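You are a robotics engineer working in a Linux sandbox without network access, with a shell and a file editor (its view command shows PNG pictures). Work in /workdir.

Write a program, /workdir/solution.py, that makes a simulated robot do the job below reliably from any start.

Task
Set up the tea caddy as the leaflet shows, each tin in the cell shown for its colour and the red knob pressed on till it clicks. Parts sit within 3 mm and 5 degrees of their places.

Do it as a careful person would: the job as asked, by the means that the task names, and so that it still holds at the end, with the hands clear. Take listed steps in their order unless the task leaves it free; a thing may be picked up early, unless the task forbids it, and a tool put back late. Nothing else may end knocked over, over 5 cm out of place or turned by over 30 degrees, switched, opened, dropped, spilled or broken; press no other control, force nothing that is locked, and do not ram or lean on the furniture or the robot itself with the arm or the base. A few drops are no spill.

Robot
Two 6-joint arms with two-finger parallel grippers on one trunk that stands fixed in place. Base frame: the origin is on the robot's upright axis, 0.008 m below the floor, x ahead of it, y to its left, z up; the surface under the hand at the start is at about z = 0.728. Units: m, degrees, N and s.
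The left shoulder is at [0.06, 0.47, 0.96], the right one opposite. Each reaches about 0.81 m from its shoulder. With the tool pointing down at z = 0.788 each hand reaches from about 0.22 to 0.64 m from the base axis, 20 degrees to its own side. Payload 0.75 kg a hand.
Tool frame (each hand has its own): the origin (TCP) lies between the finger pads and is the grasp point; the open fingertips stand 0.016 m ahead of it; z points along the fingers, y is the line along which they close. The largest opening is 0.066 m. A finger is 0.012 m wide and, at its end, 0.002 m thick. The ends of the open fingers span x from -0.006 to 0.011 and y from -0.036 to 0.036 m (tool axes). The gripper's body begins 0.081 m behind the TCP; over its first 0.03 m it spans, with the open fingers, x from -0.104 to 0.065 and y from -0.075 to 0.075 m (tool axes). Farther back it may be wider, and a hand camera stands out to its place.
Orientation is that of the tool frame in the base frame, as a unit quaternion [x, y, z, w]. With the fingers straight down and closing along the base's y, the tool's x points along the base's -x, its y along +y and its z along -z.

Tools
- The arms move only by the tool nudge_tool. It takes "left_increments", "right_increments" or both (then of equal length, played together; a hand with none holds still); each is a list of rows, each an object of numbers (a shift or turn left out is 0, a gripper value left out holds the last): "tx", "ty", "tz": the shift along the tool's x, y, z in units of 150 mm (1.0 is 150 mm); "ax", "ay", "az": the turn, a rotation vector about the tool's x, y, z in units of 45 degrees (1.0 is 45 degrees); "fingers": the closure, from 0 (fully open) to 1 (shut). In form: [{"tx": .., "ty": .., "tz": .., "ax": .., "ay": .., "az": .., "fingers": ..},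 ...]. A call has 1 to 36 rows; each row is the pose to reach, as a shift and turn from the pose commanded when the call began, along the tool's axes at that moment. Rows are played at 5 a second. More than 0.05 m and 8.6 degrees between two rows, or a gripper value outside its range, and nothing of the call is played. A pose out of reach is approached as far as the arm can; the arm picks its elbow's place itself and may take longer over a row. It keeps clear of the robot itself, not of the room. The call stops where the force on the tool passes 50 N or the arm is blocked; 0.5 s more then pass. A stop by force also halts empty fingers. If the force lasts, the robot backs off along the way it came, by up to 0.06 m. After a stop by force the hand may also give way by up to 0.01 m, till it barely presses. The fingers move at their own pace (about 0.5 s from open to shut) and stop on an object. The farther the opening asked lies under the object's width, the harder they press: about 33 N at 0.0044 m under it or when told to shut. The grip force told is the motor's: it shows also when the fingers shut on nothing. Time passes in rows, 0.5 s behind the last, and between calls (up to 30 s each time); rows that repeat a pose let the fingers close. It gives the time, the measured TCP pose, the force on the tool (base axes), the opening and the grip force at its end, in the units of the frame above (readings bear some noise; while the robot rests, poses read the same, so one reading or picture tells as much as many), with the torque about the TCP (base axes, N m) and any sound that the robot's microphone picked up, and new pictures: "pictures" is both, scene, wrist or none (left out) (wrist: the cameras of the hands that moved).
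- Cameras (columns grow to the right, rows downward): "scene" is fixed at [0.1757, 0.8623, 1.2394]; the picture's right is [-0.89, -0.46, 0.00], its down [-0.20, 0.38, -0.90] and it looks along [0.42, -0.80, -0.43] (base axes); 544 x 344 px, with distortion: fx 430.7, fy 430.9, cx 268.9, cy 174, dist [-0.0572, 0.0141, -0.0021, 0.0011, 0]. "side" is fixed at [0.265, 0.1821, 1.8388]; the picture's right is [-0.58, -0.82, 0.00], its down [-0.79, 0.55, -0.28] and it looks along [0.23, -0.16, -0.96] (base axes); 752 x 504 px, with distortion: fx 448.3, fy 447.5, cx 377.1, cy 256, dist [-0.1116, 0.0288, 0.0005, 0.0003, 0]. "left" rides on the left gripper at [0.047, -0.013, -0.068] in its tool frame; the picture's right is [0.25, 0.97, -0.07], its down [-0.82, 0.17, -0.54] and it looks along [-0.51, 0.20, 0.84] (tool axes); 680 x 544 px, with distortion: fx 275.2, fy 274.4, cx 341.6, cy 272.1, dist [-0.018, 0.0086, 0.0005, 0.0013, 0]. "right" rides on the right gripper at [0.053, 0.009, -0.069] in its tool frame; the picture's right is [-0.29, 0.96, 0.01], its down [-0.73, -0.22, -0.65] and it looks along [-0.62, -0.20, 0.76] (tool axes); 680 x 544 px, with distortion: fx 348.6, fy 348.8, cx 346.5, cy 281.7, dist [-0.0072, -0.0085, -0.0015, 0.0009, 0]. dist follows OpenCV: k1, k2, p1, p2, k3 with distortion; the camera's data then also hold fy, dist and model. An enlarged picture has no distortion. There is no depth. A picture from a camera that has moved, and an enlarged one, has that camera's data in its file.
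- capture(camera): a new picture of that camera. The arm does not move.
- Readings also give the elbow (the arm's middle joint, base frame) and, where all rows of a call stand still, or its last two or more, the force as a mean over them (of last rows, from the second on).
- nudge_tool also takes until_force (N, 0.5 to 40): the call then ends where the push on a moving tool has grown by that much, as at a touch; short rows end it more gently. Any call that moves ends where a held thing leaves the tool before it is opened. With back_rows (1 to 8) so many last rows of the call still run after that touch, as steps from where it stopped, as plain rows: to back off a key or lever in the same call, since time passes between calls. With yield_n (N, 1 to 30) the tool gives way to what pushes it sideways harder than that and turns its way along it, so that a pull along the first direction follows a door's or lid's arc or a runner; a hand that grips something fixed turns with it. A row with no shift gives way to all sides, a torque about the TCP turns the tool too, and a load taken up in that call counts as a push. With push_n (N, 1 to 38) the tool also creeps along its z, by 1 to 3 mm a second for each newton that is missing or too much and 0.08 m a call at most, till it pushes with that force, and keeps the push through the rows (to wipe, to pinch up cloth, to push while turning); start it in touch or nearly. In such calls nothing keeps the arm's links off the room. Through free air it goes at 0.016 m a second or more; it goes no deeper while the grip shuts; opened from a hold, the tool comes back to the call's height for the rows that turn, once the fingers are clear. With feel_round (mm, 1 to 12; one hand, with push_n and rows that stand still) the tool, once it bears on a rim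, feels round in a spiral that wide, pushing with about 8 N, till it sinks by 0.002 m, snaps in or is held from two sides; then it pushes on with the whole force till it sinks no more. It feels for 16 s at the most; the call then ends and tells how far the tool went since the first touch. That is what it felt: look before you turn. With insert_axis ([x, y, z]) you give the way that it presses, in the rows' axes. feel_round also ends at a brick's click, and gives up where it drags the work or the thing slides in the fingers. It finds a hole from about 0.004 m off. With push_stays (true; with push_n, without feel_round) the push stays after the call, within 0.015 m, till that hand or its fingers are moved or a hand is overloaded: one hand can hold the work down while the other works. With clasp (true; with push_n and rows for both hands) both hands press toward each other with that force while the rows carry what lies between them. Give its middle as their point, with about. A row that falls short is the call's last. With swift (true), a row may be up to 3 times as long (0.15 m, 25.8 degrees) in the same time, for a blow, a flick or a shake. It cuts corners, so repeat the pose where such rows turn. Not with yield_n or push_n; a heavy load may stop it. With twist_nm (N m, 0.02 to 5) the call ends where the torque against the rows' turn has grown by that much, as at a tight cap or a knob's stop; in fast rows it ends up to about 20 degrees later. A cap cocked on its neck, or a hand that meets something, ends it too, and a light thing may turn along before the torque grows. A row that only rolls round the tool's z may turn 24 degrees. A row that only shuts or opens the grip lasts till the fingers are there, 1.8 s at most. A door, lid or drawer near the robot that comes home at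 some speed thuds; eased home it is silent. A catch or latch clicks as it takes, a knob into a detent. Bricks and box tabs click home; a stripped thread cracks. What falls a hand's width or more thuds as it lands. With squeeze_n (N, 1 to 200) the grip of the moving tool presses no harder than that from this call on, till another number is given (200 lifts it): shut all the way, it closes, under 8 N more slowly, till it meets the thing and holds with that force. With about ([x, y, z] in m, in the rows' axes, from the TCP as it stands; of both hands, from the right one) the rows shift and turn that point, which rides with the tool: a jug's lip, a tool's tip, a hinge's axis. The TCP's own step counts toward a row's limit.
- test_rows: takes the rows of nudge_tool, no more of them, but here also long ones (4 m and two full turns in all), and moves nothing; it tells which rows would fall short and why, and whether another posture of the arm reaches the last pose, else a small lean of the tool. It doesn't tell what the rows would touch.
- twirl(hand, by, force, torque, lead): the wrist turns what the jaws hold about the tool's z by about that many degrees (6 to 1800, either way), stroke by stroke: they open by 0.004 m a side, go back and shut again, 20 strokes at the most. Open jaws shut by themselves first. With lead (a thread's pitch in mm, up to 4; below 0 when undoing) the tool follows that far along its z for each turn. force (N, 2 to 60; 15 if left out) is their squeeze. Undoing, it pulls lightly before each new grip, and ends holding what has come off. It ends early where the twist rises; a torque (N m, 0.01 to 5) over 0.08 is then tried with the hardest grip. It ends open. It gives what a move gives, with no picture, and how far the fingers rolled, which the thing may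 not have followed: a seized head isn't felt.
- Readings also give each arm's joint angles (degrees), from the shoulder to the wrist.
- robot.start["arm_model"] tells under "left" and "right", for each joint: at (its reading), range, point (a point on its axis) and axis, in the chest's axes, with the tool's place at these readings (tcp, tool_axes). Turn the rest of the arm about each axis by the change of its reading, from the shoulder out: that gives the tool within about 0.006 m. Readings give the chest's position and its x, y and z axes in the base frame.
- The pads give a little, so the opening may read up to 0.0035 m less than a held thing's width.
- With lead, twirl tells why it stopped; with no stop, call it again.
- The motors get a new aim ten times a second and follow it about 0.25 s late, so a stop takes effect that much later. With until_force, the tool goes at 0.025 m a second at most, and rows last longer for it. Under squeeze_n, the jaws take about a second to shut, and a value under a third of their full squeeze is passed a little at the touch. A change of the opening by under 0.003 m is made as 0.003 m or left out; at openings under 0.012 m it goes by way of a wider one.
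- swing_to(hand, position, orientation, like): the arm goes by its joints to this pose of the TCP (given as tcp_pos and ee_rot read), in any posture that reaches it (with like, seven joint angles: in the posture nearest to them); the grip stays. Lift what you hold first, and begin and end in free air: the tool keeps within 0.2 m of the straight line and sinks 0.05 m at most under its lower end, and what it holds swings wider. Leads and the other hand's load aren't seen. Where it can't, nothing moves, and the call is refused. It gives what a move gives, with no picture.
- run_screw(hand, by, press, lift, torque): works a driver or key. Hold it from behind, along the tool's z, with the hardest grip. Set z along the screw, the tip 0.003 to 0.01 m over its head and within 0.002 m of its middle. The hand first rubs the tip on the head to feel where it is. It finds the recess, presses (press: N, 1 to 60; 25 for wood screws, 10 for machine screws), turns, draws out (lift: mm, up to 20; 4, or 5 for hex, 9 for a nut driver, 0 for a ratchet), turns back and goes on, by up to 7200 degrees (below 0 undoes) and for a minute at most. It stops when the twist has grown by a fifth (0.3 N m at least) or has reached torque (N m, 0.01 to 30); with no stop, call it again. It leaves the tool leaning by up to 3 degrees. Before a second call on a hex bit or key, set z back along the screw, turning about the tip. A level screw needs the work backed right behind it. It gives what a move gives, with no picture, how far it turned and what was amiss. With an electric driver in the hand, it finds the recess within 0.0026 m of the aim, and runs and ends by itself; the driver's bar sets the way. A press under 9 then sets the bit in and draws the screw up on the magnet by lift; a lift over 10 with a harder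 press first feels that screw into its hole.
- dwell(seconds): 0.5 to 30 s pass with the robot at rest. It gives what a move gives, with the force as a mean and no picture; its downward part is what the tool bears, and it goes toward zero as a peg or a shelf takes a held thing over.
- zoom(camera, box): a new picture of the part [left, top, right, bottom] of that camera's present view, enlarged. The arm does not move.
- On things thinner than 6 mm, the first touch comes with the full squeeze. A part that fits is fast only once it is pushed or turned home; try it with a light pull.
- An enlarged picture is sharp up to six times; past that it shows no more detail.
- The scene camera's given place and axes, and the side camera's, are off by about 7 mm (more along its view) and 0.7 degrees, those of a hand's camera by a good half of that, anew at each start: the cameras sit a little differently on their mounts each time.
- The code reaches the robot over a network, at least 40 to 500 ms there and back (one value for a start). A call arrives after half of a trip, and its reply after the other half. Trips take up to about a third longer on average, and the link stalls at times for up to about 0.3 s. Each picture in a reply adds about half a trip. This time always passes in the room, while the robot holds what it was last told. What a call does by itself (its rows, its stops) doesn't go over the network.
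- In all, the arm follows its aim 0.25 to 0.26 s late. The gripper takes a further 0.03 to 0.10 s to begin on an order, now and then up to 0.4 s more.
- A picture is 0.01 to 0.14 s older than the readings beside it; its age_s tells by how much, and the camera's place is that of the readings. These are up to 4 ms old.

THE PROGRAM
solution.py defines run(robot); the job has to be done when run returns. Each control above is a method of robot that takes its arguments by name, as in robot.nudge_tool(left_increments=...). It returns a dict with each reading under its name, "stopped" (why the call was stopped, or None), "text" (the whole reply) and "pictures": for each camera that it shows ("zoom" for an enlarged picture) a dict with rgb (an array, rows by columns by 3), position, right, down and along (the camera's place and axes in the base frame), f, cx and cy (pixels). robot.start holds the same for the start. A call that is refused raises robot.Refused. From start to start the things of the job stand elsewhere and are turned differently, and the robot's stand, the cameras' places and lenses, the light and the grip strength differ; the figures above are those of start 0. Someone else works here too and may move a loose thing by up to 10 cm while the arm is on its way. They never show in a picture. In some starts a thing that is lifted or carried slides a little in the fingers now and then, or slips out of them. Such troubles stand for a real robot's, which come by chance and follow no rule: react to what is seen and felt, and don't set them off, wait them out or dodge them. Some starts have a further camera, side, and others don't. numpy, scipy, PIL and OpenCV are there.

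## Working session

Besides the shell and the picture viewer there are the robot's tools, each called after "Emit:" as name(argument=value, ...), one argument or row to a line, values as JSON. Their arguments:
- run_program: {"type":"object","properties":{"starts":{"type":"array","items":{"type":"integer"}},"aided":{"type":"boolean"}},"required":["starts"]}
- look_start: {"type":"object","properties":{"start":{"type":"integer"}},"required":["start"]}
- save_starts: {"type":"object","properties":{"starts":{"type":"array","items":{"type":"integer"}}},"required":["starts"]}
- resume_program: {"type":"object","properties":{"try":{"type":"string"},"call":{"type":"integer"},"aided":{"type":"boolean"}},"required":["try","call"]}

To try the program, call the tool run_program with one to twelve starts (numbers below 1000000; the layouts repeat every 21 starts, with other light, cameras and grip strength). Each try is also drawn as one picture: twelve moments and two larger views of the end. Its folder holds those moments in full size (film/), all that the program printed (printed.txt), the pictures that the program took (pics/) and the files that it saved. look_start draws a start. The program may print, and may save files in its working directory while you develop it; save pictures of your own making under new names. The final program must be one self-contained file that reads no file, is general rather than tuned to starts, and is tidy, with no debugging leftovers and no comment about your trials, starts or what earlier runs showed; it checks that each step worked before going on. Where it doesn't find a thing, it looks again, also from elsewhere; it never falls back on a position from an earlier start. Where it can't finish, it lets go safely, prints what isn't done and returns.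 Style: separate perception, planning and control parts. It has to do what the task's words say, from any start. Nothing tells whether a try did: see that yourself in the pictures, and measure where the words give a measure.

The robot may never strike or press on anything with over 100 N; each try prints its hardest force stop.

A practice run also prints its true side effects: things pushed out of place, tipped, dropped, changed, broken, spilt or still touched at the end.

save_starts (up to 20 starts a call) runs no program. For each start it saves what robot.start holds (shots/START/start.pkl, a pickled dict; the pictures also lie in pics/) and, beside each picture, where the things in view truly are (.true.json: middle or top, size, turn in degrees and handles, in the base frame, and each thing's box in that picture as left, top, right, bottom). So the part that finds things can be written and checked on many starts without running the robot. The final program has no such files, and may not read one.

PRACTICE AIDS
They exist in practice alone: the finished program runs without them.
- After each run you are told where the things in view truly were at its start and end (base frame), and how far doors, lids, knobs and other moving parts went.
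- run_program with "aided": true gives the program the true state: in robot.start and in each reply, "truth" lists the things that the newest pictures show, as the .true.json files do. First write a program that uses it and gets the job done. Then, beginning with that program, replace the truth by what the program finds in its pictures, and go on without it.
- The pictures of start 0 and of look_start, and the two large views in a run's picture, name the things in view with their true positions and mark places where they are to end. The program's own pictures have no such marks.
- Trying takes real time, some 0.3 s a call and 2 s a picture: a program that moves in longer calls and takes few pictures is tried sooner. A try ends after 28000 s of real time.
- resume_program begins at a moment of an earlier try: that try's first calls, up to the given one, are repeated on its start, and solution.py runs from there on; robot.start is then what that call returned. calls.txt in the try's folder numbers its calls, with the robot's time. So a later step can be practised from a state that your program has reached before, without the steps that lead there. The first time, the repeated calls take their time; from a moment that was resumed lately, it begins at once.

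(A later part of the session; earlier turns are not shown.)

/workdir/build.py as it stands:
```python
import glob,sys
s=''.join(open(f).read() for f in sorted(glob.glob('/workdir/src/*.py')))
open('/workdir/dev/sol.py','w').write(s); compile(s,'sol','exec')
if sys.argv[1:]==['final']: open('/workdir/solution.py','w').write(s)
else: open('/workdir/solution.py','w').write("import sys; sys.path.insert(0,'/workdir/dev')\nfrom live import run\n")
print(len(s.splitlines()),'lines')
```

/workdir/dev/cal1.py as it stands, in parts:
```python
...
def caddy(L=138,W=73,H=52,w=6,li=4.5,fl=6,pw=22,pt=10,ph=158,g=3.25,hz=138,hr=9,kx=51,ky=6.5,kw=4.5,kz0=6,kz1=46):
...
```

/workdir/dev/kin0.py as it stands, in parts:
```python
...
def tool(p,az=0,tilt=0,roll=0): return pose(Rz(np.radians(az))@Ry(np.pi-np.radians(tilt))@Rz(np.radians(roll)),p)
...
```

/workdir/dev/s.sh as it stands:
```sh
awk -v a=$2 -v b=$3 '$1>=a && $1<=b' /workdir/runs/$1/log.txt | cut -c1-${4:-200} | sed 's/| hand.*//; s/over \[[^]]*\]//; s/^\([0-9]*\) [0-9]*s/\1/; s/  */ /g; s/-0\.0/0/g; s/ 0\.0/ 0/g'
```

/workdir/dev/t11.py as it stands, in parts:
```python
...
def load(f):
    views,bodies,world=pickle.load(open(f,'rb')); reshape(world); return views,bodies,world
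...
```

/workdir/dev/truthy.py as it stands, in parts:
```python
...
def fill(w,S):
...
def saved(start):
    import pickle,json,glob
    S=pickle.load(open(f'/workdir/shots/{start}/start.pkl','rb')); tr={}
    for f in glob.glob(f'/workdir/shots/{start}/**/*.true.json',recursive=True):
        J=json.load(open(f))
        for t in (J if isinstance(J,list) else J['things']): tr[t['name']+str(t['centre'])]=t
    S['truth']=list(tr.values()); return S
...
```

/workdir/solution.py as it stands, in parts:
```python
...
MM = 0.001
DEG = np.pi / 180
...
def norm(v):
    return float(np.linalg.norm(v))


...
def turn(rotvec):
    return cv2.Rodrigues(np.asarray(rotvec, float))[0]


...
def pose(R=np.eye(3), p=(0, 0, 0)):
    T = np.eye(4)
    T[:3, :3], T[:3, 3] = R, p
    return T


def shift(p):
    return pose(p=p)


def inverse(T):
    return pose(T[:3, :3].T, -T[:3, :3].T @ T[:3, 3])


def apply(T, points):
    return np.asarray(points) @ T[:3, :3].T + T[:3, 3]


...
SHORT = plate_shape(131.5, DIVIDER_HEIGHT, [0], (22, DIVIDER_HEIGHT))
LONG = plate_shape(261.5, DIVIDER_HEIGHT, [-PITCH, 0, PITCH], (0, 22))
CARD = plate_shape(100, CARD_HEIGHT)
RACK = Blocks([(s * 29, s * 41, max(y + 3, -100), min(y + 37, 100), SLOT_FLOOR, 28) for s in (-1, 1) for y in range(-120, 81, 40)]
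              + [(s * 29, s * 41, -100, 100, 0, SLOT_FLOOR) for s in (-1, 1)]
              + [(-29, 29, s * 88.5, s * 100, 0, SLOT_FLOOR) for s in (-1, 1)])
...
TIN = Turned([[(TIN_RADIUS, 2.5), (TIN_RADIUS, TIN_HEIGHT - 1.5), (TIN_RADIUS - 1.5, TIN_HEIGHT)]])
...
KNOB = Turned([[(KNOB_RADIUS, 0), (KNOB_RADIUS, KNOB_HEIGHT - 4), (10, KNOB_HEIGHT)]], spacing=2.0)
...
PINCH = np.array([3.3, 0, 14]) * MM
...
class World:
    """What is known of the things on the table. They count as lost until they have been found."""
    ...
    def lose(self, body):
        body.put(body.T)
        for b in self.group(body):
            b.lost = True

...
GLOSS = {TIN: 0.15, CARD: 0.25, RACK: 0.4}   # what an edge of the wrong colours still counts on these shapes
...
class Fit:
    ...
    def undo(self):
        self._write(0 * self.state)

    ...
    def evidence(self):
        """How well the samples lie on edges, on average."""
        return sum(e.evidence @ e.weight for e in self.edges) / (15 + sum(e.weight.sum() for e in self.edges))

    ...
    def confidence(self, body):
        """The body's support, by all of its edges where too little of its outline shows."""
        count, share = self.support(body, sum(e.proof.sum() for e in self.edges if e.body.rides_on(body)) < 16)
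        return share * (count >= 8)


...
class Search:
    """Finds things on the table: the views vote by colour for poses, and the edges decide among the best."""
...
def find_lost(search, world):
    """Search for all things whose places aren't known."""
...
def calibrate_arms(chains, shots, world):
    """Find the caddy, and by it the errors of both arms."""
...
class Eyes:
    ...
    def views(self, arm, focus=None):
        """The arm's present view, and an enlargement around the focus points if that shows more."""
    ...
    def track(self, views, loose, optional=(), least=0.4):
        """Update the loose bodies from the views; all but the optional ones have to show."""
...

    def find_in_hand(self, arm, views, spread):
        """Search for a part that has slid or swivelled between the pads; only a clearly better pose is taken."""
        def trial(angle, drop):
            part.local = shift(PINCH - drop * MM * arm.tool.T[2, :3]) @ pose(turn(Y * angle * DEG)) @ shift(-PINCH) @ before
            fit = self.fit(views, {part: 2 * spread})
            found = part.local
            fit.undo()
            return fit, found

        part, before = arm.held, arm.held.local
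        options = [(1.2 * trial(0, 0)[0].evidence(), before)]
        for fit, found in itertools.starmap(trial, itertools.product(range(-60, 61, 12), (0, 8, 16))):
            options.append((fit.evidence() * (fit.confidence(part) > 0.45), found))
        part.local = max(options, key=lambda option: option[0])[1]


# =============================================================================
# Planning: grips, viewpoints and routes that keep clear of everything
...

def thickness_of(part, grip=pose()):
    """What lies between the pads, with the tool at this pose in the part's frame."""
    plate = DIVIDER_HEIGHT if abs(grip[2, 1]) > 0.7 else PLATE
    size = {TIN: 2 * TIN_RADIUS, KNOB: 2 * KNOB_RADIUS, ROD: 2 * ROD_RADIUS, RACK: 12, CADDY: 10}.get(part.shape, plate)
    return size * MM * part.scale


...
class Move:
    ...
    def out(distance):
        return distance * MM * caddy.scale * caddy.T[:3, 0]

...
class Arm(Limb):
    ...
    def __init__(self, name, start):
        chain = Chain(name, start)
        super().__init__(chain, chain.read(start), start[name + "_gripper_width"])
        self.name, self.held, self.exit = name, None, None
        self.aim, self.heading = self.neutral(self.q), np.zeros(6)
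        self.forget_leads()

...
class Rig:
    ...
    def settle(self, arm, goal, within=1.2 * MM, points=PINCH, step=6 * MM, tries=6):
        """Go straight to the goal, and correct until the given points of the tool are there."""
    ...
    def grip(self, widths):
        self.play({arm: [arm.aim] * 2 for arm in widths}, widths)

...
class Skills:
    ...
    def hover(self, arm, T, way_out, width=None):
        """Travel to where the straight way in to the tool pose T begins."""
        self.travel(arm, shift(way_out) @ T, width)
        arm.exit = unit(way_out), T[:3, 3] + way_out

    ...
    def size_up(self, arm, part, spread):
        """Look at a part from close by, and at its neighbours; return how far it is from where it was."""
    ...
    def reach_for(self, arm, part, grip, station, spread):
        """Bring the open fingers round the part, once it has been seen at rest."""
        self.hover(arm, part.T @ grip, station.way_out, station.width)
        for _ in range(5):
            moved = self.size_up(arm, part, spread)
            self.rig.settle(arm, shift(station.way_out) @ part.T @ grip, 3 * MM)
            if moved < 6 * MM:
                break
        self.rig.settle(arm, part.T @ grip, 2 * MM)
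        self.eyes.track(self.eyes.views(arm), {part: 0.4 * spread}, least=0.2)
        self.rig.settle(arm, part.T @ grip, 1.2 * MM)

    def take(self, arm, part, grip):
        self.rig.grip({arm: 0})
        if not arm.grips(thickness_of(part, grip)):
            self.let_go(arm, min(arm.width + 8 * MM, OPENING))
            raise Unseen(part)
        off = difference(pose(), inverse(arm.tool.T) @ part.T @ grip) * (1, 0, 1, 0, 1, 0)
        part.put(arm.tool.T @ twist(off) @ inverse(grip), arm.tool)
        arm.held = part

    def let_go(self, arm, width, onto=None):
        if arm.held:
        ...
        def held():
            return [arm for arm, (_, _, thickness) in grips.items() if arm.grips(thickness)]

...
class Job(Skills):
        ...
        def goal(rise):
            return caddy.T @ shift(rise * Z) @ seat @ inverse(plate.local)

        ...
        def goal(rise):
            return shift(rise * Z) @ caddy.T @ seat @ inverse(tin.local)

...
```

View /workdir/v/a.jpg

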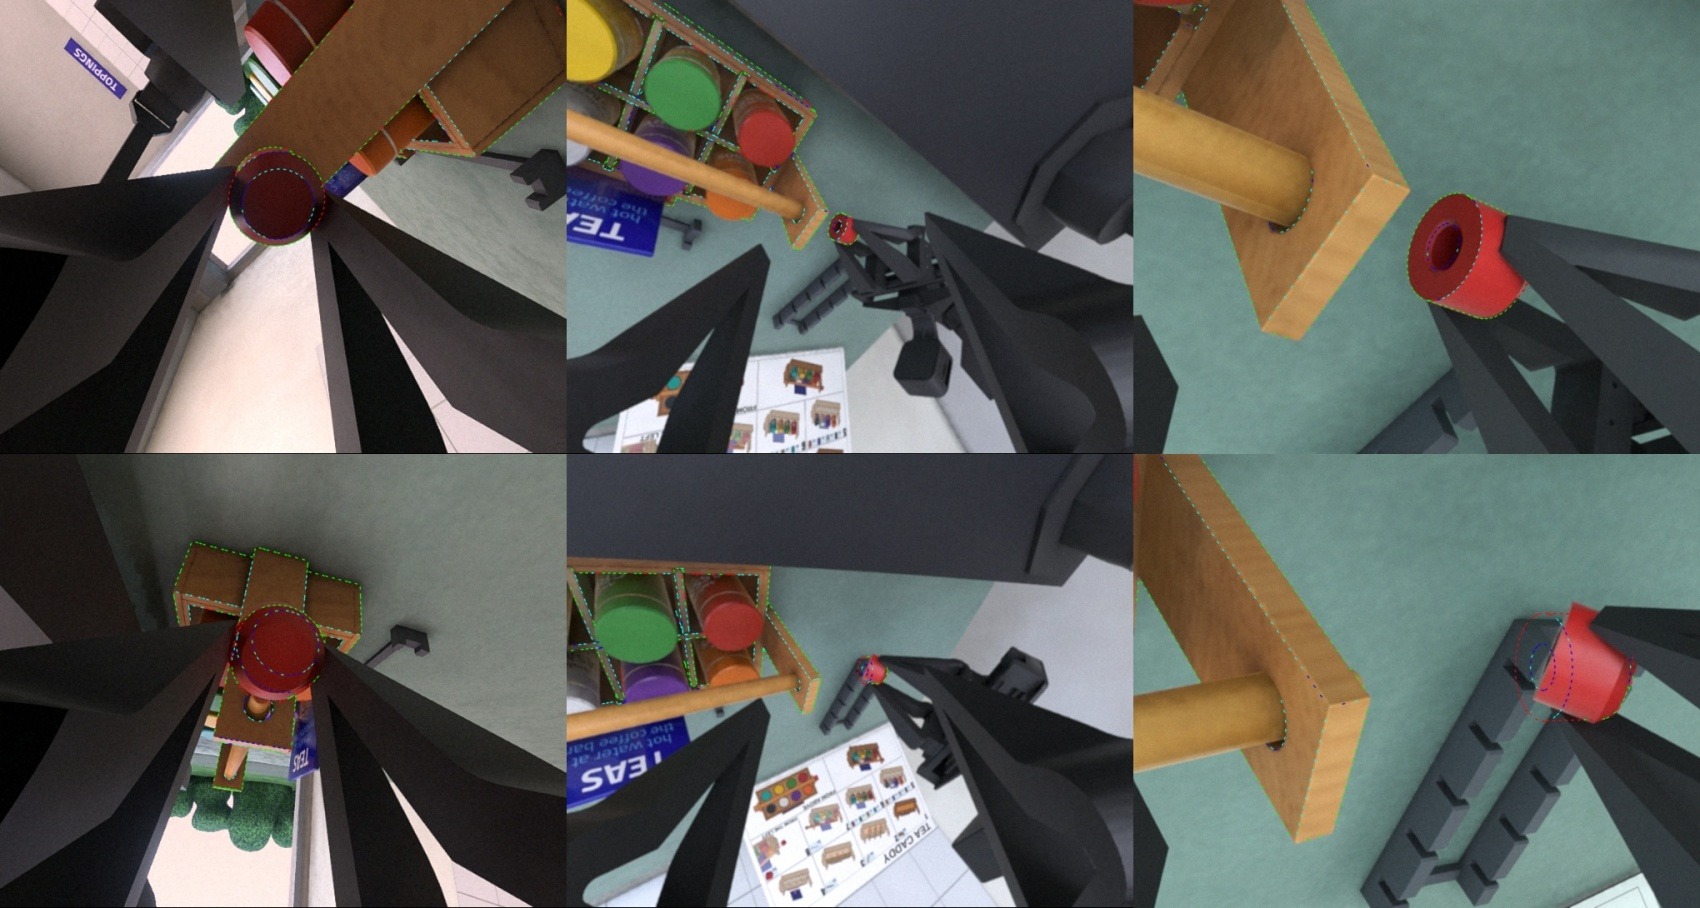

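```bash
cd /workdir; sed -i "s#log.txt |#log.txt | grep -v 'fit trial' |#" dev/s.sh; cat src/e_vision.py; sed -n '/def draw/,$p' dev/lib.py
```

```text
# =============================================================================
# Perception: pictures, and fitting the shapes' edges to them
# =============================================================================

GLOSS = {TIN: 0.15, CARD: 0.25, RACK: 0.4}   # what an edge of the wrong colours still counts on these shapes


def camera_pose(picture):
    u, _, v = np.linalg.svd(np.array([picture["right"], picture["down"], picture["along"]]).T)
    return pose(u @ v, picture["position"])


def chroma(rgb):
    log = np.log(np.asarray(rgb, np.float32) + 6)
    return log[..., :2] - log[..., 1:]


class View:
    """A picture, its lens and the frame of the camera that took it."""

    def __init__(self, picture, camera, masks=()):
        self.rgb, self.camera, self.masks = np.ascontiguousarray(picture["rgb"]), camera, list(masks)
        self.focal = np.array([picture["f"], picture.get("fy", picture["f"])])
        self.middle = np.array([picture["cx"], picture["cy"]]) - 0.5
        self.dist = np.array(picture.get("dist", np.zeros(5)), float)
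        self.size = np.array(self.rgb.shape[1::-1])

    def project(self, points):
        """Pixels of base-frame points; far outside the picture for points that the lens can't see."""
        q = apply(inverse(self.camera.T), points)
        x, y = np.moveaxis(q[..., :2] / np.maximum(q[..., 2:], 1e-4), -1, 0)
        k1, k2, p1, p2, k3 = self.dist
        r = x * x + y * y
        bent = r < 4
        gain = 1 + bent * r * (k1 + r * (k2 + r * k3))
        return np.stack([x * gain + bent * (2 * p1 * x * y + p2 * (r + 2 * x * x)),
                         y * gain + bent * (p1 * (r + 2 * y * y) + 2 * p2 * x * y)], -1) * self.focal + self.middle

    def rays(self, pixels):
        flat = ((np.asarray(pixels, float) - self.middle) / self.focal).reshape(-1, 1, 2)
        flat = cv2.undistortPoints(flat, np.eye(3), self.dist)[:, 0]
        return unit(np.c_[flat, np.ones(len(flat))]) @ self.camera.T[:3, :3].T

    def holds(self, pixels, margin=3):
        return np.all((pixels > margin) & (pixels < self.size - 1 - margin), axis=-1)

    def colours(self, pixels):
        """The picture's colours at an array of pixels with two leading axes."""
        return cv2.remap(self.rgb, pixels.astype(np.float32), None, cv2.INTER_LINEAR, borderMode=cv2.BORDER_REPLICATE)


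def first_hits(eye, points, bodies):
    """For rays from eye through points: share of the way to the first body met, and that body's index."""
    nearest, index = np.full(len(points), np.inf), np.full(len(points), -1)
    directions = unit(points - eye)
    for k, body in enumerate(bodies):
        to_centre = body.middle - eye
        near = np.flatnonzero(to_centre @ to_centre - np.maximum(directions @ to_centre, 0) ** 2
                              < (body.shape.radius * body.scale) ** 2)
        if len(near):
            local_eye = body.inside(eye)
            t = body.shape.hit(local_eye, body.inside(points[near]) - local_eye)
            closer = t < nearest[near]
            nearest[near[closer]], index[near[closer]] = t[closer], k
    return nearest, index


def over_table(points):
    return (np.abs(points[..., :2] - (0.56, 0)) < (0.39, 0.72)).all(-1)


def meets_table(eye, rays):
    """Which rays end on the table top, and not somewhere in the room."""
    return over_table(eye + rays * (eye[2] - TABLE_GUESS) / np.maximum(-rays[:, 2:], 1e-6))


class Edges:
    """The edge samples of one body that one view should show, and the colour step expected at each."""

    def __init__(self, view, body, scene):
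        self.view, self.body = view, body
        eye, R = view.camera.p, body.T[:3, :3]
        samples = np.vstack([body.shape.paint, body.shape.edge_samples(body.inside(eye))])
        points, out = body.outside(samples[:, 0]), samples[:, 2] @ R.T
        pixels = view.project(points)
        across = np.linalg.norm(np.cross(samples[:, 1] @ R.T, unit(points - eye)), axis=1)
        keep = np.flatnonzero(view.holds(pixels, 4) & (across > 0.3))
        travelled = np.cumsum(np.minimum(np.linalg.norm(np.diff(pixels[keep], axis=0, prepend=0), axis=1), 7)) // 7
        keep = keep[np.diff(travelled, prepend=-1) > 0]
        scene = list(scene) + view.masks
        keep = keep[first_hits(eye, points[keep] + 0.2 * MM * out[keep], scene)[0] > 1]
        samples, points, out = samples[keep], points[keep], out[keep]
        aside = unit(np.cross(samples[:, 1] @ R.T, points - eye))
        aside *= np.where((aside * out).sum(1) < 0, -1, 1)[:, None]
        pixel = np.linalg.norm(points - eye, axis=1, keepdims=True) / view.focal[0]
        behind = first_hits(eye, points + 2.5 * pixel * aside, scene)[1]
        behind[keep < len(body.shape.paint)] = -2
        palette = [b.colour for b in scene] + ["white", "table"]
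        self.step = np.array(CHROMA[body.colour]) - np.array([CHROMA[colour] for colour in palette])[behind]
        self.darker = (body.colour in DARK_COLOURS) - np.isin(palette, DARK_COLOURS).astype(int)[behind]
        self.outline = (np.linalg.norm(self.step, axis=1) > 0.1) | (self.darker != 0) | (body.shape is RACK)
        unforeseen = np.array([b.shape is TRUNK for b in scene] + [False, True])[behind] & ~meets_table(eye, points - eye)
        self.leniency = np.where(unforeseen, 0.5, GLOSS.get(body.shape, 0))
        if body.shape is TIN and R[2, 2] > 0.7:   # its side mirrors the table, so only its lid counts as outline
            self.outline &= samples[:, 0, 2] > (TIN_HEIGHT - 2) * MM
        self.proof = self.outline & ~unforeseen
        self.local, self.along, self.aside = samples[:, 0], samples[:, 1], aside @ R
        telltale = (behind == -2) | (body.shape is KNOB) & (np.linalg.norm(self.local[:, :2], axis=1) < 11 * MM)
        self.weight = np.where(telltale, 4, 1)   # band and bore tell which end is up

    def __len__(self):
        return len(self.local)

    def place(self):
        """Project the samples; `pull` is how a point's movement shifts its edge in the picture."""
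        view, R = self.view, self.body.T[:3, :3]
        self.points = self.body.outside(self.local)
        self.pixels = view.project(self.points)
        slopes = np.stack([view.project(self.points + 1e-5 * d) - self.pixels for d in np.eye(3)], -1) / 1e-5
        self.tangent = unit(np.einsum("nij,nj->ni", slopes, self.along @ R.T))
        self.normal = self.tangent[:, ::-1] * (1, -1)
        self.pull = np.einsum("ni,nij->nj", self.normal, slopes)
        flip = np.where((self.pull * (self.aside @ R.T)).sum(1) < 0, -1, 1)[:, None]
        self.normal, self.pull = self.normal * flip, self.pull * flip

    def candidates(self, reach, count=5):
        """Offsets (px along the normal) and weights of the likeliest picture edges near each sample."""
        offsets = np.arange(-reach - 3, reach + 4)
        line = self.pixels[:, None] + offsets[:, None] * self.normal[:, None]
        profile = np.mean([self.view.colours(line + a * self.tangent[:, None]) for a in (-3, -1.5, 0, 1.5, 3)],
                          axis=0, dtype=np.float32)
        change = profile[:, 4:-2] - profile[:, 2:-4]
        light = change.mean(2)
        slope = np.sqrt(light ** 2 + 2 * ((change - light[..., None]) ** 2).sum(2))
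        inner, outer = (profile[:, :-6] + profile[:, 1:-5]) / 2, (profile[:, 6:] + profile[:, 5:-1]) / 2
        contrast = slope / ((inner + outer).mean(2) / 2 + 25)
        expected = self.step[:, None]
        size = np.linalg.norm(expected, axis=2)
        found = chroma(inner) - chroma(outer)
        share = np.clip((found * expected).sum(2) / (size ** 2 + 1e-6), 0.7, 1.2)
        misfit = np.linalg.norm(found - share[..., None] * expected, axis=2) / (0.16 + 0.12 * size)
        rise = self.darker[:, None] * np.log((outer.max(2) + 6) / (inner.max(2) + 6))
        likeness = np.exp(-misfit ** 2 / 2) * np.where(self.darker[:, None] == 0, 1, np.clip(rise / 0.4, 0, 1))
        weight = contrast ** 2 / (contrast ** 2 + 0.1 ** 2) * np.maximum(likeness, self.leniency[:, None])
        before, after = np.roll(slope, 1, 1), np.roll(slope, -1, 1)
        weight *= (slope >= before) & (slope > after) & self.view.holds(line[:, 3:-3])
        weight[:, [0, -1]] = 0
        where = offsets[3:-3] + np.clip((before - after) / (2 * np.minimum(before + after - 2 * slope, -1e-6)), -1, 1)
        best = np.argsort(-weight, axis=1)[:, :count]
        return np.take_along_axis(where, best, 1), np.take_along_axis(weight, best, 1)


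class Fit:
    """Moves the loose frames until the bodies' edges lie on the edges in the views.

    sights are pairs of a view and a body. loose maps a frame to how far it may be off: six spreads (shift, turn, in its own axes)
    or a matrix whose columns are independent twists.
    """

    def __init__(self, sights, scene, loose, rounds=(1.0, 0.35, 0.08)):
        self.frames = list(loose)
        self.spreads = [np.diag(s) if np.ndim(s) == 1 else s for s in loose.values()]
        self.starts = [f.local.copy() for f in self.frames]
        self.cuts = np.cumsum([0] + [s.shape[1] for s in self.spreads])
        self.state = np.zeros(self.cuts[-1])
        self.covariance = np.eye(len(self.state))
        self.edges = []
        for width in rounds:
            self.edges = [e for e in (Edges(v, b, scene) for v, b in sights) if len(e)]
            if self.edges:
                self._settle(width)

    def _jacobian(self, edges):
        columns = []
        for frame, spread in zip(self.frames, self.spreads):
            sign = int(edges.body.rides_on(frame)) - int(edges.view.camera.rides_on(frame))
            T = frame.T
            moment = np.cross(edges.points - T[:3, 3], edges.pull)
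            columns.append(sign * np.c_[edges.pull @ T[:3, :3], moment @ T[:3, :3]] @ spread)
        return np.hstack(columns)

    def _settle(self, width):
        """Softly assign picture edges to samples, ever more narrowly, and solve for the state."""
        parts = []
        for edges in self.edges:
            edges.place()
            J = self._jacobian(edges)
            blur = np.clip(width * np.linalg.norm(J, axis=1), 1.2, 30)
            parts.append((J, blur, *edges.candidates(int(2.2 * np.percentile(blur, 80)) + 2), edges.outline))
        J, blur, offsets, weights, outline = (np.concatenate(p) for p in zip(*parts))
        start = self.state.copy()
        for narrowing in np.geomspace(1, 0.2, 10):
            sigma = np.maximum(blur * narrowing, 0.8)
            gaps = offsets - (J @ (self.state - start))[:, None]
            belief = weights * np.exp(-0.5 * (gaps / sigma[:, None]) ** 2)
            total = belief.sum(1)
            aim = (belief * offsets).sum(1) / (total + 1e-9)
            trust = total / (total + 0.15) * np.where(outline, 1, 0.6 / sigma) / (2.5 + 0.5 * sigma ** 2)
            information = J.T @ (J * trust[:, None]) + np.eye(len(start))
            self.state = np.linalg.solve(information, J.T @ (trust * (aim + J @ start)))
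        self.covariance = np.linalg.inv(information)
        gaps = offsets - (J @ (self.state - start))[:, None]
        matched = ((np.abs(gaps) < 1.6) & (weights > 0.08)).any(1)
        evidence = np.log1p((weights * np.exp(-gaps ** 2 / 2)).sum(1) / 0.15)
        ends = np.cumsum([len(e) for e in self.edges])[:-1]
        for edges, found, weight in zip(self.edges, np.split(matched, ends), np.split(evidence, ends)):
            edges.matched, edges.evidence = found, weight
        self._write(self.state)

    def _write(self, state):
        for k, frame in enumerate(self.frames):
            frame.local = self.starts[k] @ twist(self.spreads[k] @ state[self.cuts[k]:self.cuts[k + 1]])

    def undo(self):
        self._write(0 * self.state)

    def redo(self):
        self._write(self.state)

    def evidence(self):
        """How well the samples lie on edges, on average."""
        return sum(e.evidence @ e.weight for e in self.edges) / (15 + sum(e.weight.sum() for e in self.edges))

    def support(self, body=None, inner=False):
        """How many outline samples (or inner ones too) found their edge, and their share in the direction where it is least."""
        edges = [e for e in self.edges if body is None or e.body.rides_on(body)]
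        pulls = unit(np.vstack([e.pull[e.proof | inner] for e in edges] + [np.zeros((0, 3))]))
        found = pulls[np.concatenate([e.matched[e.proof | inner] for e in edges] + [np.zeros(0, bool)])]
        shares = np.linalg.solve(pulls.T @ pulls + 3 * np.eye(3), found.T @ found + 2.4 * np.eye(3))
        return len(found), float(np.linalg.eigvals(shares).real.min())

    def confidence(self, body):
        """The body's support, by all of its edges where too little of its outline shows."""
        count, share = self.support(body, sum(e.proof.sum() for e in self.edges if e.body.rides_on(body)) < 16)
        return share * (count >= 8)


def spread_about(body, T, spread):
    """The body's twists for spreads that are given about another pose."""
    A = inverse(body.T) @ T
    R = A[:3, :3]
    return np.block([[R, np.cross(A[:3, 3], R.T).T], [0 * R, R]]) * spread
def draw(view,fit=None,bodies=None,scene=None,k=1,masks=False):
    im=cv2.resize(view.rgb[...,::-1],None,fx=k,fy=k,interpolation=cv2.INTER_CUBIC).copy()
    es=[e for e in fit.edges if e.view is view] if fit else [Edges(view,b,scene or bodies) for b in bodies]
    for e in es:
        if not len(e): continue
        e.place()
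        for i,p in enumerate(e.pixels):
            m=getattr(e,'matched',None)
            c=(255,0,255) if m is None else ((0,255,0) if e.outline[i] else (255,255,0)) if m[i] else ((0,0,255) if e.outline[i] else (255,0,0))
            a,b=((p+.5+s*1.5*e.tangent[i])*k-.5 for s in (-1,1))
            cv2.line(im,tuple((a*16).astype(int)),tuple((b*16).astype(int)),c,1,cv2.LINE_AA,4)
    if masks:
        for b in view.masks:
            for s in b.shape.solids:
                P=b.outside(s)
                for i,j in {tuple(sorted((t[a],t[a-1]))) for t in ConvexHull(s).simplices for a in range(3)}:
                    L=P[i]+np.linspace(0,1,30)[:,None]*(P[j]-P[i]); px=view.project(L); px=px[view.holds(px,-50)]
                    if len(px)>1: cv2.polylines(im,[(px*k).astype(np.int32)],False,(0,200,255),1)
    return im
```

```bash
cd /workdir && cat > /tmp/e.py <<'E'
from dev.ed import *
sub('h_planning','''def thickness_of(part, grip=pose()):''','''def grasp_pose(part, grip):
    """The tool's pose for this grip. A plate that leans in its slot is taken upright, or it would wedge there."""
    T, lean = part.T @ grip @ shift(PINCH), np.arcsin(np.clip(part.T[2, 1], -1, 1))
    if part.shape in (SHORT, LONG, CARD) and abs(lean) < 6 * DEG:
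        T[:3, :3] = turn(-lean * part.T[:3, 0]) @ T[:3, :3]
    return T @ shift(-PINCH)


def thickness_of(part, grip=pose()):''')
cut('j_skills','''        self.hover(arm, part.T @ grip, station.way_out, station.width)''','''    def take(self''','''        def goal(share):
            return shift(share * station.way_out) @ grasp_pose(part, grip)

        self.hover(arm, goal(0), station.way_out, station.width)
        for _ in range(5):
            moved = self.size_up(arm, part, spread)
            self.rig.settle(arm, goal(1), 3 * MM)
            if moved < 6 * MM:
                break
        for share in (35 * MM / norm(station.way_out), 0) if norm(station.way_out) > 60 * MM else (0,):
            self.rig.settle(arm, goal(share), 2 * MM)
            self.eyes.track(self.eyes.views(arm), {part: 0.4 * spread}, least=0.2)
        self.rig.settle(arm, goal(0), 1.2 * MM)

''')
sub('j_skills','''        arm.held = part

    def let_go''','''        arm.held, arm.taken = part, part.local

    def let_go''')
sub('i_control','''        self.name, self.held, self.exit = name, None, None''','''        self.name, self.held, self.taken, self.exit = name, None, None, None''')
cut('g_tracking','''    def find_in_hand(''',None,'''    def find_in_hand(self, arm, views, spread):
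        """Search for a part that has slid or swivelled since it was taken; only a clearly better pose is adopted."""
        def trial(local):
            part.local = local
            fit = self.fit(views, {part: 2 * spread})
            found = part.local
            fit.undo()
            return fit, found

        part, before = arm.held, arm.held.local
        options = [(1.2 * trial(before)[0].evidence(), before)]
        for angle, drop in itertools.product(range(-60, 61, 12), (0, 8, 16)):
            slip = shift(PINCH - drop * MM * arm.tool.T[2, :3]) @ pose(turn(Y * angle * DEG)) @ shift(-PINCH)
            fit, found = trial(slip @ arm.taken)
            options.append((fit.evidence() * (fit.confidence(part) > 0.45), found))
        part.local = max(options, key=lambda option: option[0])[1]
''')
sub('e_vision','GLOSS = {TIN: 0.15, CARD: 0.25, RACK: 0.4}','GLOSS = {TIN: 0.15, KNOB: 0.15, CARD: 0.25, RACK: 0.4}')
E
PYTHONPATH=. python3 /tmp/e.py && python3 build.py && cp bak/solution_036.py solution.py; cat dev/t15.py; cat src/f_finding.py
```

```text
2893 lines
import sys,pickle,time; from truthy import *
def v(x): return '['+' '.join(f'{k:.1f}' for k in x)+']'
U=spreads(1,1)
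_m=Search.merit; M=[]
def mm(s,b,T,sp):
    r=_m(s,b,T,sp); M.append((b.name,r,T[2,2])); return r
Search.merit=mm
def test(f):
    M.clear()
    shots=pickle.load(open(f,'rb'))[0]; st=int(f.split('start')[-1].split('/')[0]) if 'runs' in f else int(f.split('/')[-1][:-4]); tw=fill(World(),saved(st%21))
    t0=time.time(); chains=list({s.limb.chain.name:s.limb.chain for s in shots}.values())
    for c in chains: c.offsets=c.sag=np.zeros(6)
    w=World(); calibrate_arms(chains,shots,w); print('##',st,v(difference(tw.caddy.T,w.caddy.T)/U),'%.3f %.3f'%(w.scale,tw.scale),'%.1fs'%(time.time()-t0),end=' ')
    find_lost(Search([s.view for s in shots],w),w); A=tw.caddy.T@inverse(w.caddy.T)
    for b in w.things[1:]:
        e=min(norm(apply(A,b.p)-t.p) for t in tw.things if t.name==b.name)/MM
        if b.lost or e>5: print(b.name,'LOST' if b.lost else '%.0f'%e,end='; ')
    print('%.1fs'%(time.time()-t0),end=' ')
    print(' '.join(n[:2]+':'+'/'.join('%d'%(100*r) for k,r,z in M if k==n) for n in dict.fromkeys(m[0] for m in M))); return shots,w
    R=[read_leaflet(s.view,w) for s in shots]; print({''.join(c[0] for c in r):R.count(r) for r in R if r},'%.1fs'%(time.time()-t0))
    return shots,w
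if __name__=='__main__':
  for st in sys.argv[1:]: test(st)


# Brightness against the table's, as a logarithm, for the colours that have no hue.
BRIGHTNESS = {"white": (0.2, 9), "black": (-9, -0.35), "grey": (-9, -0.45)}
CLEARLY = 0.6
LYING = pose(turn(Y * np.pi / 2))


def resemblance(tones, colour):
    """How much each tone (two chroma values and the brightness) looks like the colour, from 0 to 1."""
    hue = np.array(CHROMA[colour], np.float32)
    share = np.clip(tones[..., :2] @ hue / (hue @ hue + 1e-6), 0.6, 1.2)
    misfit = ((tones[..., :2] - share[..., None] * hue) ** 2).sum(-1) / (0.07 + 0.16 * norm(hue)) ** 2
    misfit += ((tones[..., 2] - np.clip(tones[..., 2], *BRIGHTNESS.get(colour, (-1.2, 9)))) / 0.1) ** 2
    return np.exp(-misfit / 2)


def pixel_grid(view, step):
    return np.stack(np.meshgrid(*(np.arange(n // step) * step + (step - 1) / 2 for n in view.size)), -1)


def tones_of(view, world):
    """The picture's chroma and brightness, balanced on the table top."""
    rgb = cv2.GaussianBlur(view.rgb, (3, 3), 0)
    tones = np.dstack([chroma(rgb), np.log(rgb.max(2) + np.float32(6))])
    pixels, eye = pixel_grid(view, 12).reshape(-1, 2), view.camera.p
    rays = view.rays(pixels)
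    spots = eye + rays * (eye[2] - world.table) / np.maximum(-rays[:, 2:], 1e-3)
    bare = (np.abs(spots[:, :2] - (0.48, 0)) < (0.25, 0.55)).all(1) & (first_hits(eye, spots, world.known + view.masks)[1] < 0)
    columns, rows = pixels[bare if bare.sum() > 30 else ...].astype(int).T
    return tones - np.median(tones[rows, columns], axis=0) + np.float32([*CHROMA["table"], 0])


def probes_of(body, stance, count=48):
    """Points in the body's upper part, and points close beside it, in its own frame."""
    shape = body.shape
    placed = apply(stance, shape.vertices)
    lo, hi = placed.min(0) - (0.016, 0.016, 0), placed.max(0) + (0.016, 0.016, 0)
    lo[2] = hi[2] - (4 * MM if shape is TIN and stance[2, 2] > 0.5 else 0.7 * (hi[2] - lo[2]))
    points = np.random.default_rng(0).uniform(lo, hi, (3000, 3))
    beside = (hull_planes(placed[:, :2]) @ np.c_[points[:, :2], np.ones(len(points))].T).max(0)
    points = apply(inverse(stance), points)
    return [body.scale * points[chosen][:count] for chosen in (shape.distance(points) < 0, np.abs(beside - 0.01) < 0.005)]


class Search:
    """Finds things on the table: the views vote by colour for poses, and the edges decide among the best."""

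    STEP = 6 * MM

    def __init__(self, views, world, middle=(0.52, 0), reach=(0.34, 0.66)):
        self.views, self.world = views, world
        self.tones = [cv2.resize(tones_of(view, world), None, fx=1 / 4, fy=1 / 4, interpolation=cv2.INTER_AREA) for view in views]
        self.rays = [view.rays(pixel_grid(view, 4).reshape(-1, 2)) for view in views]
        self.depths = [np.where(self._paper(*seen), 0, np.inf) for seen in zip(views, self.tones, self.rays)]
        self.behind = [np.full(len(rays), "", "U8") for rays in self.rays]
        spans = [np.arange(m - r - 0.12, m + r + 0.12, self.STEP) for m, r in zip(middle, reach)]
        self.grid = np.stack(np.meshgrid(*spans, indexing="ij"), -1)
        self.allowed = (np.abs(self.grid - middle[:2]) < reach).all(-1) & over_table(self.grid)
        self.levels = {}
        self.cover([world.trunk], masks=True)

    def _paper(self, view, tones, rays):
        """The white areas that are too large for a tin, with what is printed on them."""
        white = (resemblance(tones, "white") > 0.3).astype(np.uint8)
        labels = cv2.connectedComponents(white)[1]
        depth = (view.camera.p[2] - self.world.table) / np.maximum(-rays[:, 2], 0.2)
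        large = np.bincount(labels.ravel(), (4 * depth / view.focal[0]) ** 2) > 0.02
        return cv2.morphologyEx(white * large[labels], cv2.MORPH_CLOSE, np.ones((13, 13))).ravel() > 0

    def cover(self, bodies, masks=False):
        """Note for each pixel how far away these bodies are, and their colour."""
        for view, rays, depth, behind in zip(self.views, self.rays, self.depths, self.behind):
            shown = [*bodies, *view.masks * masks]
            distance, index = first_hits(view.camera.p, view.camera.p + rays, shown)
            nearer = distance < depth
            depth[nearer], behind[nearer] = distance[nearer], np.array([b.colour for b in shown])[index[nearer]]

    def likeness(self, colour):
        """For each view, how much each pixel speaks for the colour, and up to what depth it can tell."""
        for tones, depth, behind in zip(self.tones, self.depths, self.behind):
            tones, depth = tones.reshape(-1, 3), depth.copy()
            likeness = resemblance(tones, colour)
            for known in set(behind) - {""}:
                there = behind == known
                likeness[there] *= likeness[there] > resemblance(tones[there], known)
                if norm(np.subtract(CHROMA[known], CHROMA[colour])) < 0.1:
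                    depth[there] = 0
            yield likeness, depth

    def share(self, likeness, level):
        """The share of the views in which each grid point at this level has the colour."""
        points = np.dstack([self.grid, np.full(self.allowed.shape, self.world.table + (level + 0.5) * self.STEP)])
        if level not in self.levels:
            self.levels[level] = [(np.where(view.holds(p), (p + 0.5) // 4 @ (1, view.size[0] // 4), 0).astype(np.int16),
                                   np.where(view.holds(p), np.linalg.norm(points - view.camera.p, axis=2), np.inf).astype(np.float16))
                                  for view in self.views for p in [view.project(points)]]
        seen = [(alike[cells], far < depth[cells]) for (alike, depth), (cells, far) in zip(likeness, self.levels[level])]
        return sum(alike * free for alike, free in seen) / (1 + sum(free for _, free in seen))

    def scores(self, body, stances):
        """How well the body's colour fits at each grid point; a stance is its pose over the table's origin."""
        share = cache(partial(self.share, list(self.likeness(body.colour))))
        scores = np.zeros((len(stances), *self.allowed.shape), np.float32)
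        for probes, weight in zip(probes_of(body, stances[0]), (1, -0.8)):
            for stance, score in zip(stances, scores):
                for x, y, z in apply(stance, probes) / self.STEP:
                    score += weight / len(probes) * np.roll(share(max(int(z), 0)), (-round(x), -round(y)), (0, 1))
        return scores

    def peaks(self, scores, stances, count=6):
        """The poses with the highest scores, some way apart."""
        scores = np.where(self.allowed, scores, -1)
        for _ in range(count):
            k, *cell = np.unravel_index(np.argmax(scores), scores.shape)
            spot = self.grid[tuple(cell)]
            yield shift((*spot, self.world.table)) @ stances[k]
            scores[:, np.linalg.norm(self.grid - spot, axis=-1) < 30 * MM] = -1
            if scores.max() < 0.08:
                return

    def gains(self, colour, point):
        """For each view, what each pixel is worth to the silhouette of a thing near this point."""
        return [np.float32((likeness - 0.4) * ((depth > norm(point - view.camera.p)) | (depth > 0.1) & (likeness > 0.4)))
                .reshape(view.size[::-1] // 4) for view, (likeness, depth) in zip(self.views, self.likeness(colour))]

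    def overlaps(self, bodies, gains, reach=0):
        """For each view, how well the silhouettes cover their colour when shifted, and the best shift (px)."""
        solids = [body.outside(solid) for body in bodies for solid in body.shape.solids]
        points, ends = np.vstack(solids), np.cumsum(list(map(len, solids)))[:-1]
        for view, gain in zip(self.views, gains):
            silhouette = np.zeros(np.add(gain.shape, 2 * reach), np.float32)
            pixels = np.clip((view.project(points) + 0.5) / 4 + reach, -999, 999).astype(np.int32)
            for part in np.split(pixels, ends):
                cv2.fillConvexPoly(silhouette, cv2.convexHull(part), 1)
            scores = cv2.matchTemplate(silhouette, gain, cv2.TM_CCORR) if reach else (silhouette * gain).sum(keepdims=True)
            _, score, _, corner = cv2.minMaxLoc(scores)
            yield score, 4.0 * (reach - np.array(corner))

    def coverage(self, body, markers, point):
        """A function that tells for a pose of the body how well the markers' silhouettes cover their colours."""
        gains = {marker.colour: self.gains(marker.colour, point) for marker in markers}

        def score(T):
            body.put(T)
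            return sum(score for colour in gains
                       for score, _ in self.overlaps([b for b in markers if b.colour == colour], gains[colour]))

        return score

    @staticmethod
    def polish(body, T, score, freedoms=(0, 1, 5), steps=(12, 12, 6, 3)):
        """Shift and turn the body, on the table unless it has more freedoms, to where the score is best."""
        for step, freedom in itertools.product(steps, freedoms):
            move = np.eye(6)[freedom] * step * MM * (1 if freedom < 3 else 0.6 / body.shape.radius)
            middle = pose(turn(Z * yaw_of(T @ pose(turn(Z * np.pi / 2)))), apply(T, body.shape.centre * body.scale))
            T = max([middle @ twist(sign * move) @ inverse(middle) @ T for sign in (0, -1, 1)], key=score)
        return T

    def merit(self, body, T, spread):
        """Fit the body, with what it carries, from this pose on; 0 unless its edges are there."""
        group = self.world.group(body)
        body.put(T)
        fit = Fit(list(itertools.product(self.views, group)), [b for b in self.world.things if not b.lost or b in group],
                  {body: spread_about(body, shift(body.middle), spread)}, (1, 0.6, 0.3, 0.1))
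        count, share = fit.support()
        return fit.evidence() * (count > 15 and share > 0.35)

    def accept(self, body):
        body.put(body.T, self.world.carrier_of(body))
        for b in self.world.group(body):
            b.lost = False
        self.cover(self.world.group(body))

    def tumbled(self, body):
        """Poses for a thing that has come to rest on others: the caddy tilted, or a part in any way."""
        likeness = list(self.likeness(body.colour))
        cloud = np.array([np.maximum(self.share(likeness, level) - 0.4, 0) * self.allowed for level in range(26)])
        cloud = gaussian_filter(cloud, 0.35 * body.shape.radius / self.STEP, mode="constant")
        level, *cell = np.unravel_index(np.argmax(cloud), cloud.shape)
        point = np.r_[self.grid[tuple(cell)], self.world.table + (level + 0.5) * self.STEP]
        score = self.coverage(body, [body], point)
        turns = Rotation.random(400, 0)
        if body.shape is CADDY:
            turns = Rotation.from_rotvec(0.2 * turns.as_rotvec()) * Rotation.from_rotvec(-Z * np.pi / 2)
        poses = [pose(R, point) @ shift(-body.shape.centre * body.scale) for R in turns.as_matrix()]
        for count, steps in ((16, (24, 12)), (6, (24, 12, 12, 6)), (3, (12, 6, 6, 3, 3))):
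            poses = [self.polish(body, T, score, range(6), steps) for T in sorted(poses, key=score)[-count:]]
        return [T for T in poses if score(T) > 0]

    def guesses(self, body):
        """Lists of poses worth trying, with their spreads: on the table, in a seat, and anywhere."""
        vacancies = self.world.vacancies(body)
        for stances, spread in stances_of(body):
            scores = self.scores(body, stances) * self.allowed
            for T in self.peaks(scores, stances) if scores.max() > 0.08 else ():
                if body.shape not in (TIN, KNOB):
                    T = self.polish(body, T, self.coverage(body, [body], apply(T, body.shape.centre)))
                yield [T], spread
        if body.shape is not RACK:
            yield vacancies, spreads((3, 3, 1), (0.5, 0.5, 0.5))
            yield self.tumbled(body), spreads(4, 5)

    def locate(self, body):
        """Take the best of the guesses; one that is clearly right and on the table ends the search."""
        before, best, most = body.T, None, 0
        for poses, spread in self.guesses(body):
            flips = [body.flipped(T) for T in poses if body.shape not in (CADDY, RACK)]
            for T in poses + flips:
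                merit = self.merit(body, T, spread) * plausibility(T)
                if merit > 1.02 * most:
                    best, most = body.T, merit
            if most > CLEARLY and self.world.carrier_of(body.copy_at(best)) is None:
                break
        body.put(best if most else before)
        if most:
            self.accept(body)


def plausibility(T):
    """Things seldom stand on their heads."""
    return 0.85 if T[2, 2] < -0.9 else 1


def stances_of(body):
    """Groups of poses in which the body can rest over the table's origin, each with the spreads of such a pose."""
    def turned(T, rise=0.0, step=5, middle=0.0, span=180):
        T = shift((rise * MM * Z - apply(T, body.shape.centre) * (1, 1, 0)) * body.scale) @ T
        return [pose(turn(Z * (middle + yaw * DEG))) @ T for yaw in range(-span, span, step)]

    level, round_, askew = spreads((5, 5, 1), (0.1, 0.1, 3)), spreads((5, 5, 1), (0.1, 0.1, 0)), spreads(6, 4)
    if body.shape in (TIN, KNOB):
        radius = TIN_RADIUS if body.shape is TIN else KNOB_RADIUS
        return [([pose()], round_), (turned(LYING, radius, 15), spreads((5, 5, 1), (0.5, 0.5, 8)))]
    if body.shape is ROD:
        return [(turned(LYING, rise, 4), askew) for rise in (ROD_AXIS - 3, 11)]
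    if body.shape in (SHORT, LONG, CARD):
        return [(turned(pose(turn(X * np.pi / 2)), PLATE / 2), askew)]
    return [(turned(pose(), middle=yaw_of(body.T), span=90), level)]


def find_caddy(search, caddy):
    """A rough pose of the caddy, and how far each picture shows it from there, since the arms aren't calibrated yet."""
    def overlaps(T):
        caddy.put(T)
        return list(zip(*search.overlaps([caddy], gains, 12)))

    stances = stances_of(caddy)[0][0]
    voted = next(search.peaks(search.scores(caddy, stances), stances))
    gains = search.gains(caddy.colour, voted[:3, 3])
    best = max([voted @ pose(turn(Z * yaw * DEG)) for yaw in range(-40, 41, 4)], key=lambda T: sum(overlaps(T)[0]))
    return overlaps(best)[1]


def find_rack(search, rack, plates):
    """Find the rack by its plates, and which slots hold the long divider and the card while all are there."""
    (stances, spread), before, slots = stances_of(rack)[0], rack.T, search.world.slots
    orders = [[plate.local for plate in plates]]
    if len(plates) == len(slots):
        orders = [[slots[k] for k in order] for order in itertools.permutations(range(5)) if order[0] < order[1] < order[2]]
    kinds = {plate.shape: plate for plate in plates}
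    maps = {shape: search.scores(plate, [T @ slots[2] for T in stances]) for shape, plate in kinds.items()}

    def scores(order):
        return np.array([sum(np.roll(maps[plate.shape][k], -np.round((T @ slot)[:2, 3] / search.STEP).astype(int), (0, 1))
                             for plate, slot in zip(plates, order)) for k, T in enumerate(stances)])

    def merit(order):
        for plate, slot in zip(plates, order):
            plate.local = slot
        voted = next(search.peaks(scores(order), stances))
        return search.merit(rack, search.polish(rack, voted, search.coverage(rack, plates, voted[:3, 3])), spread)

    if merit(max(sorted(orders, key=lambda order: scores(order).max())[-2:], key=merit)):
        group = [rack, *plates]
        Fit(list(itertools.product(search.views, group)), search.world.known + group,
            {rack: 0.5 * spread, **dict.fromkeys(plates, spreads((10, 0.3, 0.3), 0.2))}, (1, 0.6, 0.3, 0.1))
        search.accept(rack)
    else:
        rack.put(before)


def find_lost(search, world):
    """Search for all things whose places aren't known."""
    search.cover(world.known)
    for body in world.missing:
        if body is world.rack and len(world.group(body)) > 1:
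            find_rack(search, body, world.group(body)[1:])
        elif body.parent is None and body is not world.rest:
            search.locate(body)
    if world.rest.lost and not world.rod.lost:
        middle, axis = world.rod.at(0, 0, ROD_LENGTH / 2), world.rod.T[:3, 2]
        under = pose(turn(Z * np.arctan2(axis[1], axis[0])), (*middle[:2], world.table))
        search.merit(world.rest, under, spreads((8, 8, 0.5), (0.1, 0.1, 5)))
        search.accept(world.rest)


def round_spots(mask):
    """The middle of each round spot in the mask, and the matrix that maps the unit circle to its outline."""
    count, labels, stats, _ = cv2.connectedComponentsWithStats(mask.astype(np.uint8), connectivity=4)
    for k in range(1, count):
        left, top, width, height, area = stats[k]
        if 30 < area < 8000:
            pixels = np.argwhere(labels[top:top + height, left:left + width] == k)[:, ::-1] + (left, top)
            outline = 2 * np.linalg.cholesky(np.cov(pixels.T) + np.eye(2) / 12)
            if area > 0.9 * np.pi * np.linalg.det(outline):
                yield pixels.mean(0), outline


def read_leaflet(view, world):
    """The colours in the leaflet's view from above, back row first and from left to right; None if not seen."""
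    tones = tones_of(view, world)
    wood = np.maximum(resemblance(tones, "oak"), 0.25)
    spots = [spot for colour in ("red", "yellow", "green", "teal", "purple", "black")
             for spot in round_spots(resemblance(tones, colour) > wood)]
    middles = np.array([middle for middle, _ in spots])
    cells = np.array([(column, row, 1) for row in range(2) for column in range(4)])
    patch = np.array([(a, b, 0) for a in (-0.15, 0, 0.15) for b in (-0.15, 0, 0.15)])
    best, most = None, 0.3
    for (first, outline), second in itertools.product(spots, middles):
        across, ray = np.linalg.solve(outline, second - first), view.rays([first])[0]
        right = unit(view.project(view.camera.p + ray + 0.01 * np.cross(ray, Z)) - first)
        if not (2.1 < norm(across) < 3.6 and unit(second - first) @ right > 0.3):
            continue
        axes = np.array([second - first, outline @ (-across[1], across[0])])
        for cell in cells:
            lattice = np.vstack([axes, first - cell[:2] @ axes])
            gaps = np.linalg.norm(((cells @ lattice)[:, None] - middles) @ np.linalg.inv(axes), axis=2)
            near = gaps.min(1) < 0.35
            if near.sum() < 4 or np.linalg.matrix_rank(cells[near]) < 3:
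                continue
            lattice = np.linalg.lstsq(cells[near], middles[gaps.argmin(1)[near]], rcond=None)[0]
            lids = np.median(cv2.remap(tones, np.float32((cells[:, None] + patch) @ lattice), None, cv2.INTER_LINEAR), axis=1)
            lids[:, 2] -= np.median(lids[:, 2]) - 0.1
            likeness = np.array([resemblance(lids, colour) for colour in TIN_COLOURS]).T
            rows, columns = linear_sum_assignment(-likeness)
            if likeness[rows, columns].min() > most:
                best, most = tuple(TIN_COLOURS[k] for k in columns), likeness[rows, columns].min()
    return best
```

```bash
cd /workdir && grep -n "grasp_pose\|arm.taken\|^GLOSS" src/*.py && cmp solution.py bak/solution_036.py
cat > dev/t63.py <<'E'
from hooks import *
import sys,glob
# knob finder on surveys, with and without gloss
for f in sys.argv[1:]:
    shots=pickle.load(open(f,'rb'))[0]; st=int(f.split('start')[-1].split('/')[0]); tw=fill(World(),saved(st%21))
    chains=list({s.limb.chain.name:s.limb.chain for s in shots}.values())
    w=World(); calibrate_arms(chains,shots,w); S=Search([s.view for s in shots],w); find_lost(S,w); A=tw.caddy.T@inverse(w.caddy.T); out=[]
    for g in (0,.15):
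        sol.GLOSS[KNOB]=g; w.lose(w.knob); M=[]
        S=Search([s.view for s in shots],w); _m=S.merit
        def mm(b,T,sp): r=_m(b,T,sp); M.append('%d'%(100*r)); return r
        S.merit=mm; find_lost(S,w); out.append('%.0fmm up %.1f %s'%(norm(apply(A,w.knob.p)-tw.knob.p)/MM,w.knob.T[2,2],'/'.join(M[:8])))
    print(st,out,flush=True)
E
cd dev; F=(../runs/039_*/shots.pkl); (python3 t63.py ${F[@]:0:6} > /tmp/a.txt 2>&1 & python3 t63.py ${F[@]:6:6} > /tmp/b.txt 2>&1; wait; cat /tmp/a.txt /tmp/b.txt)
```

```text
src/e_vision.py:7:GLOSS = {TIN: 0.15, KNOB: 0.15, CARD: 0.25, RACK: 0.4}   # what an edge of the wrong colours still counts on these shapes
src/g_tracking.py:116:            fit, found = trial(slip @ arm.taken)
src/h_planning.py:317:def grasp_pose(part, grip):
src/j_skills.py:179:            return shift(share * station.way_out) @ grasp_pose(part, grip)
src/j_skills.py:199:        arm.held, arm.taken = part, part.local
232 ['4mm up 1.0 111/76', '4mm up 1.0 114/79']
233 ['2mm up 1.0 103/78', '1mm up 1.0 104/79']
234 ['1mm up 1.0 112/80', '1mm up 1.0 115/81']
235 ['2mm up 1.0 112/83', '2mm up 1.0 116/87']
237 ['2mm up 1.0 98/62', '3mm up 1.0 102/65']
238 ['3mm up 1.0 110/82', '3mm up 1.0 110/84']
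239 ['2mm up 1.0 119/88', '2mm up 1.0 121/92']
241 ['1mm up 1.0 102/75', '1mm up 1.0 105/76']
242 ['2mm up 1.0 94/71', '2mm up 1.0 94/73']
244 ['2mm up 1.0 87/68', '2mm up 1.0 91/70']
247 ['2mm up 1.0 98/78', '2mm up 1.0 100/80']
249 ['1mm up 1.0 110/76', '1mm up 1.0 115/79']
```

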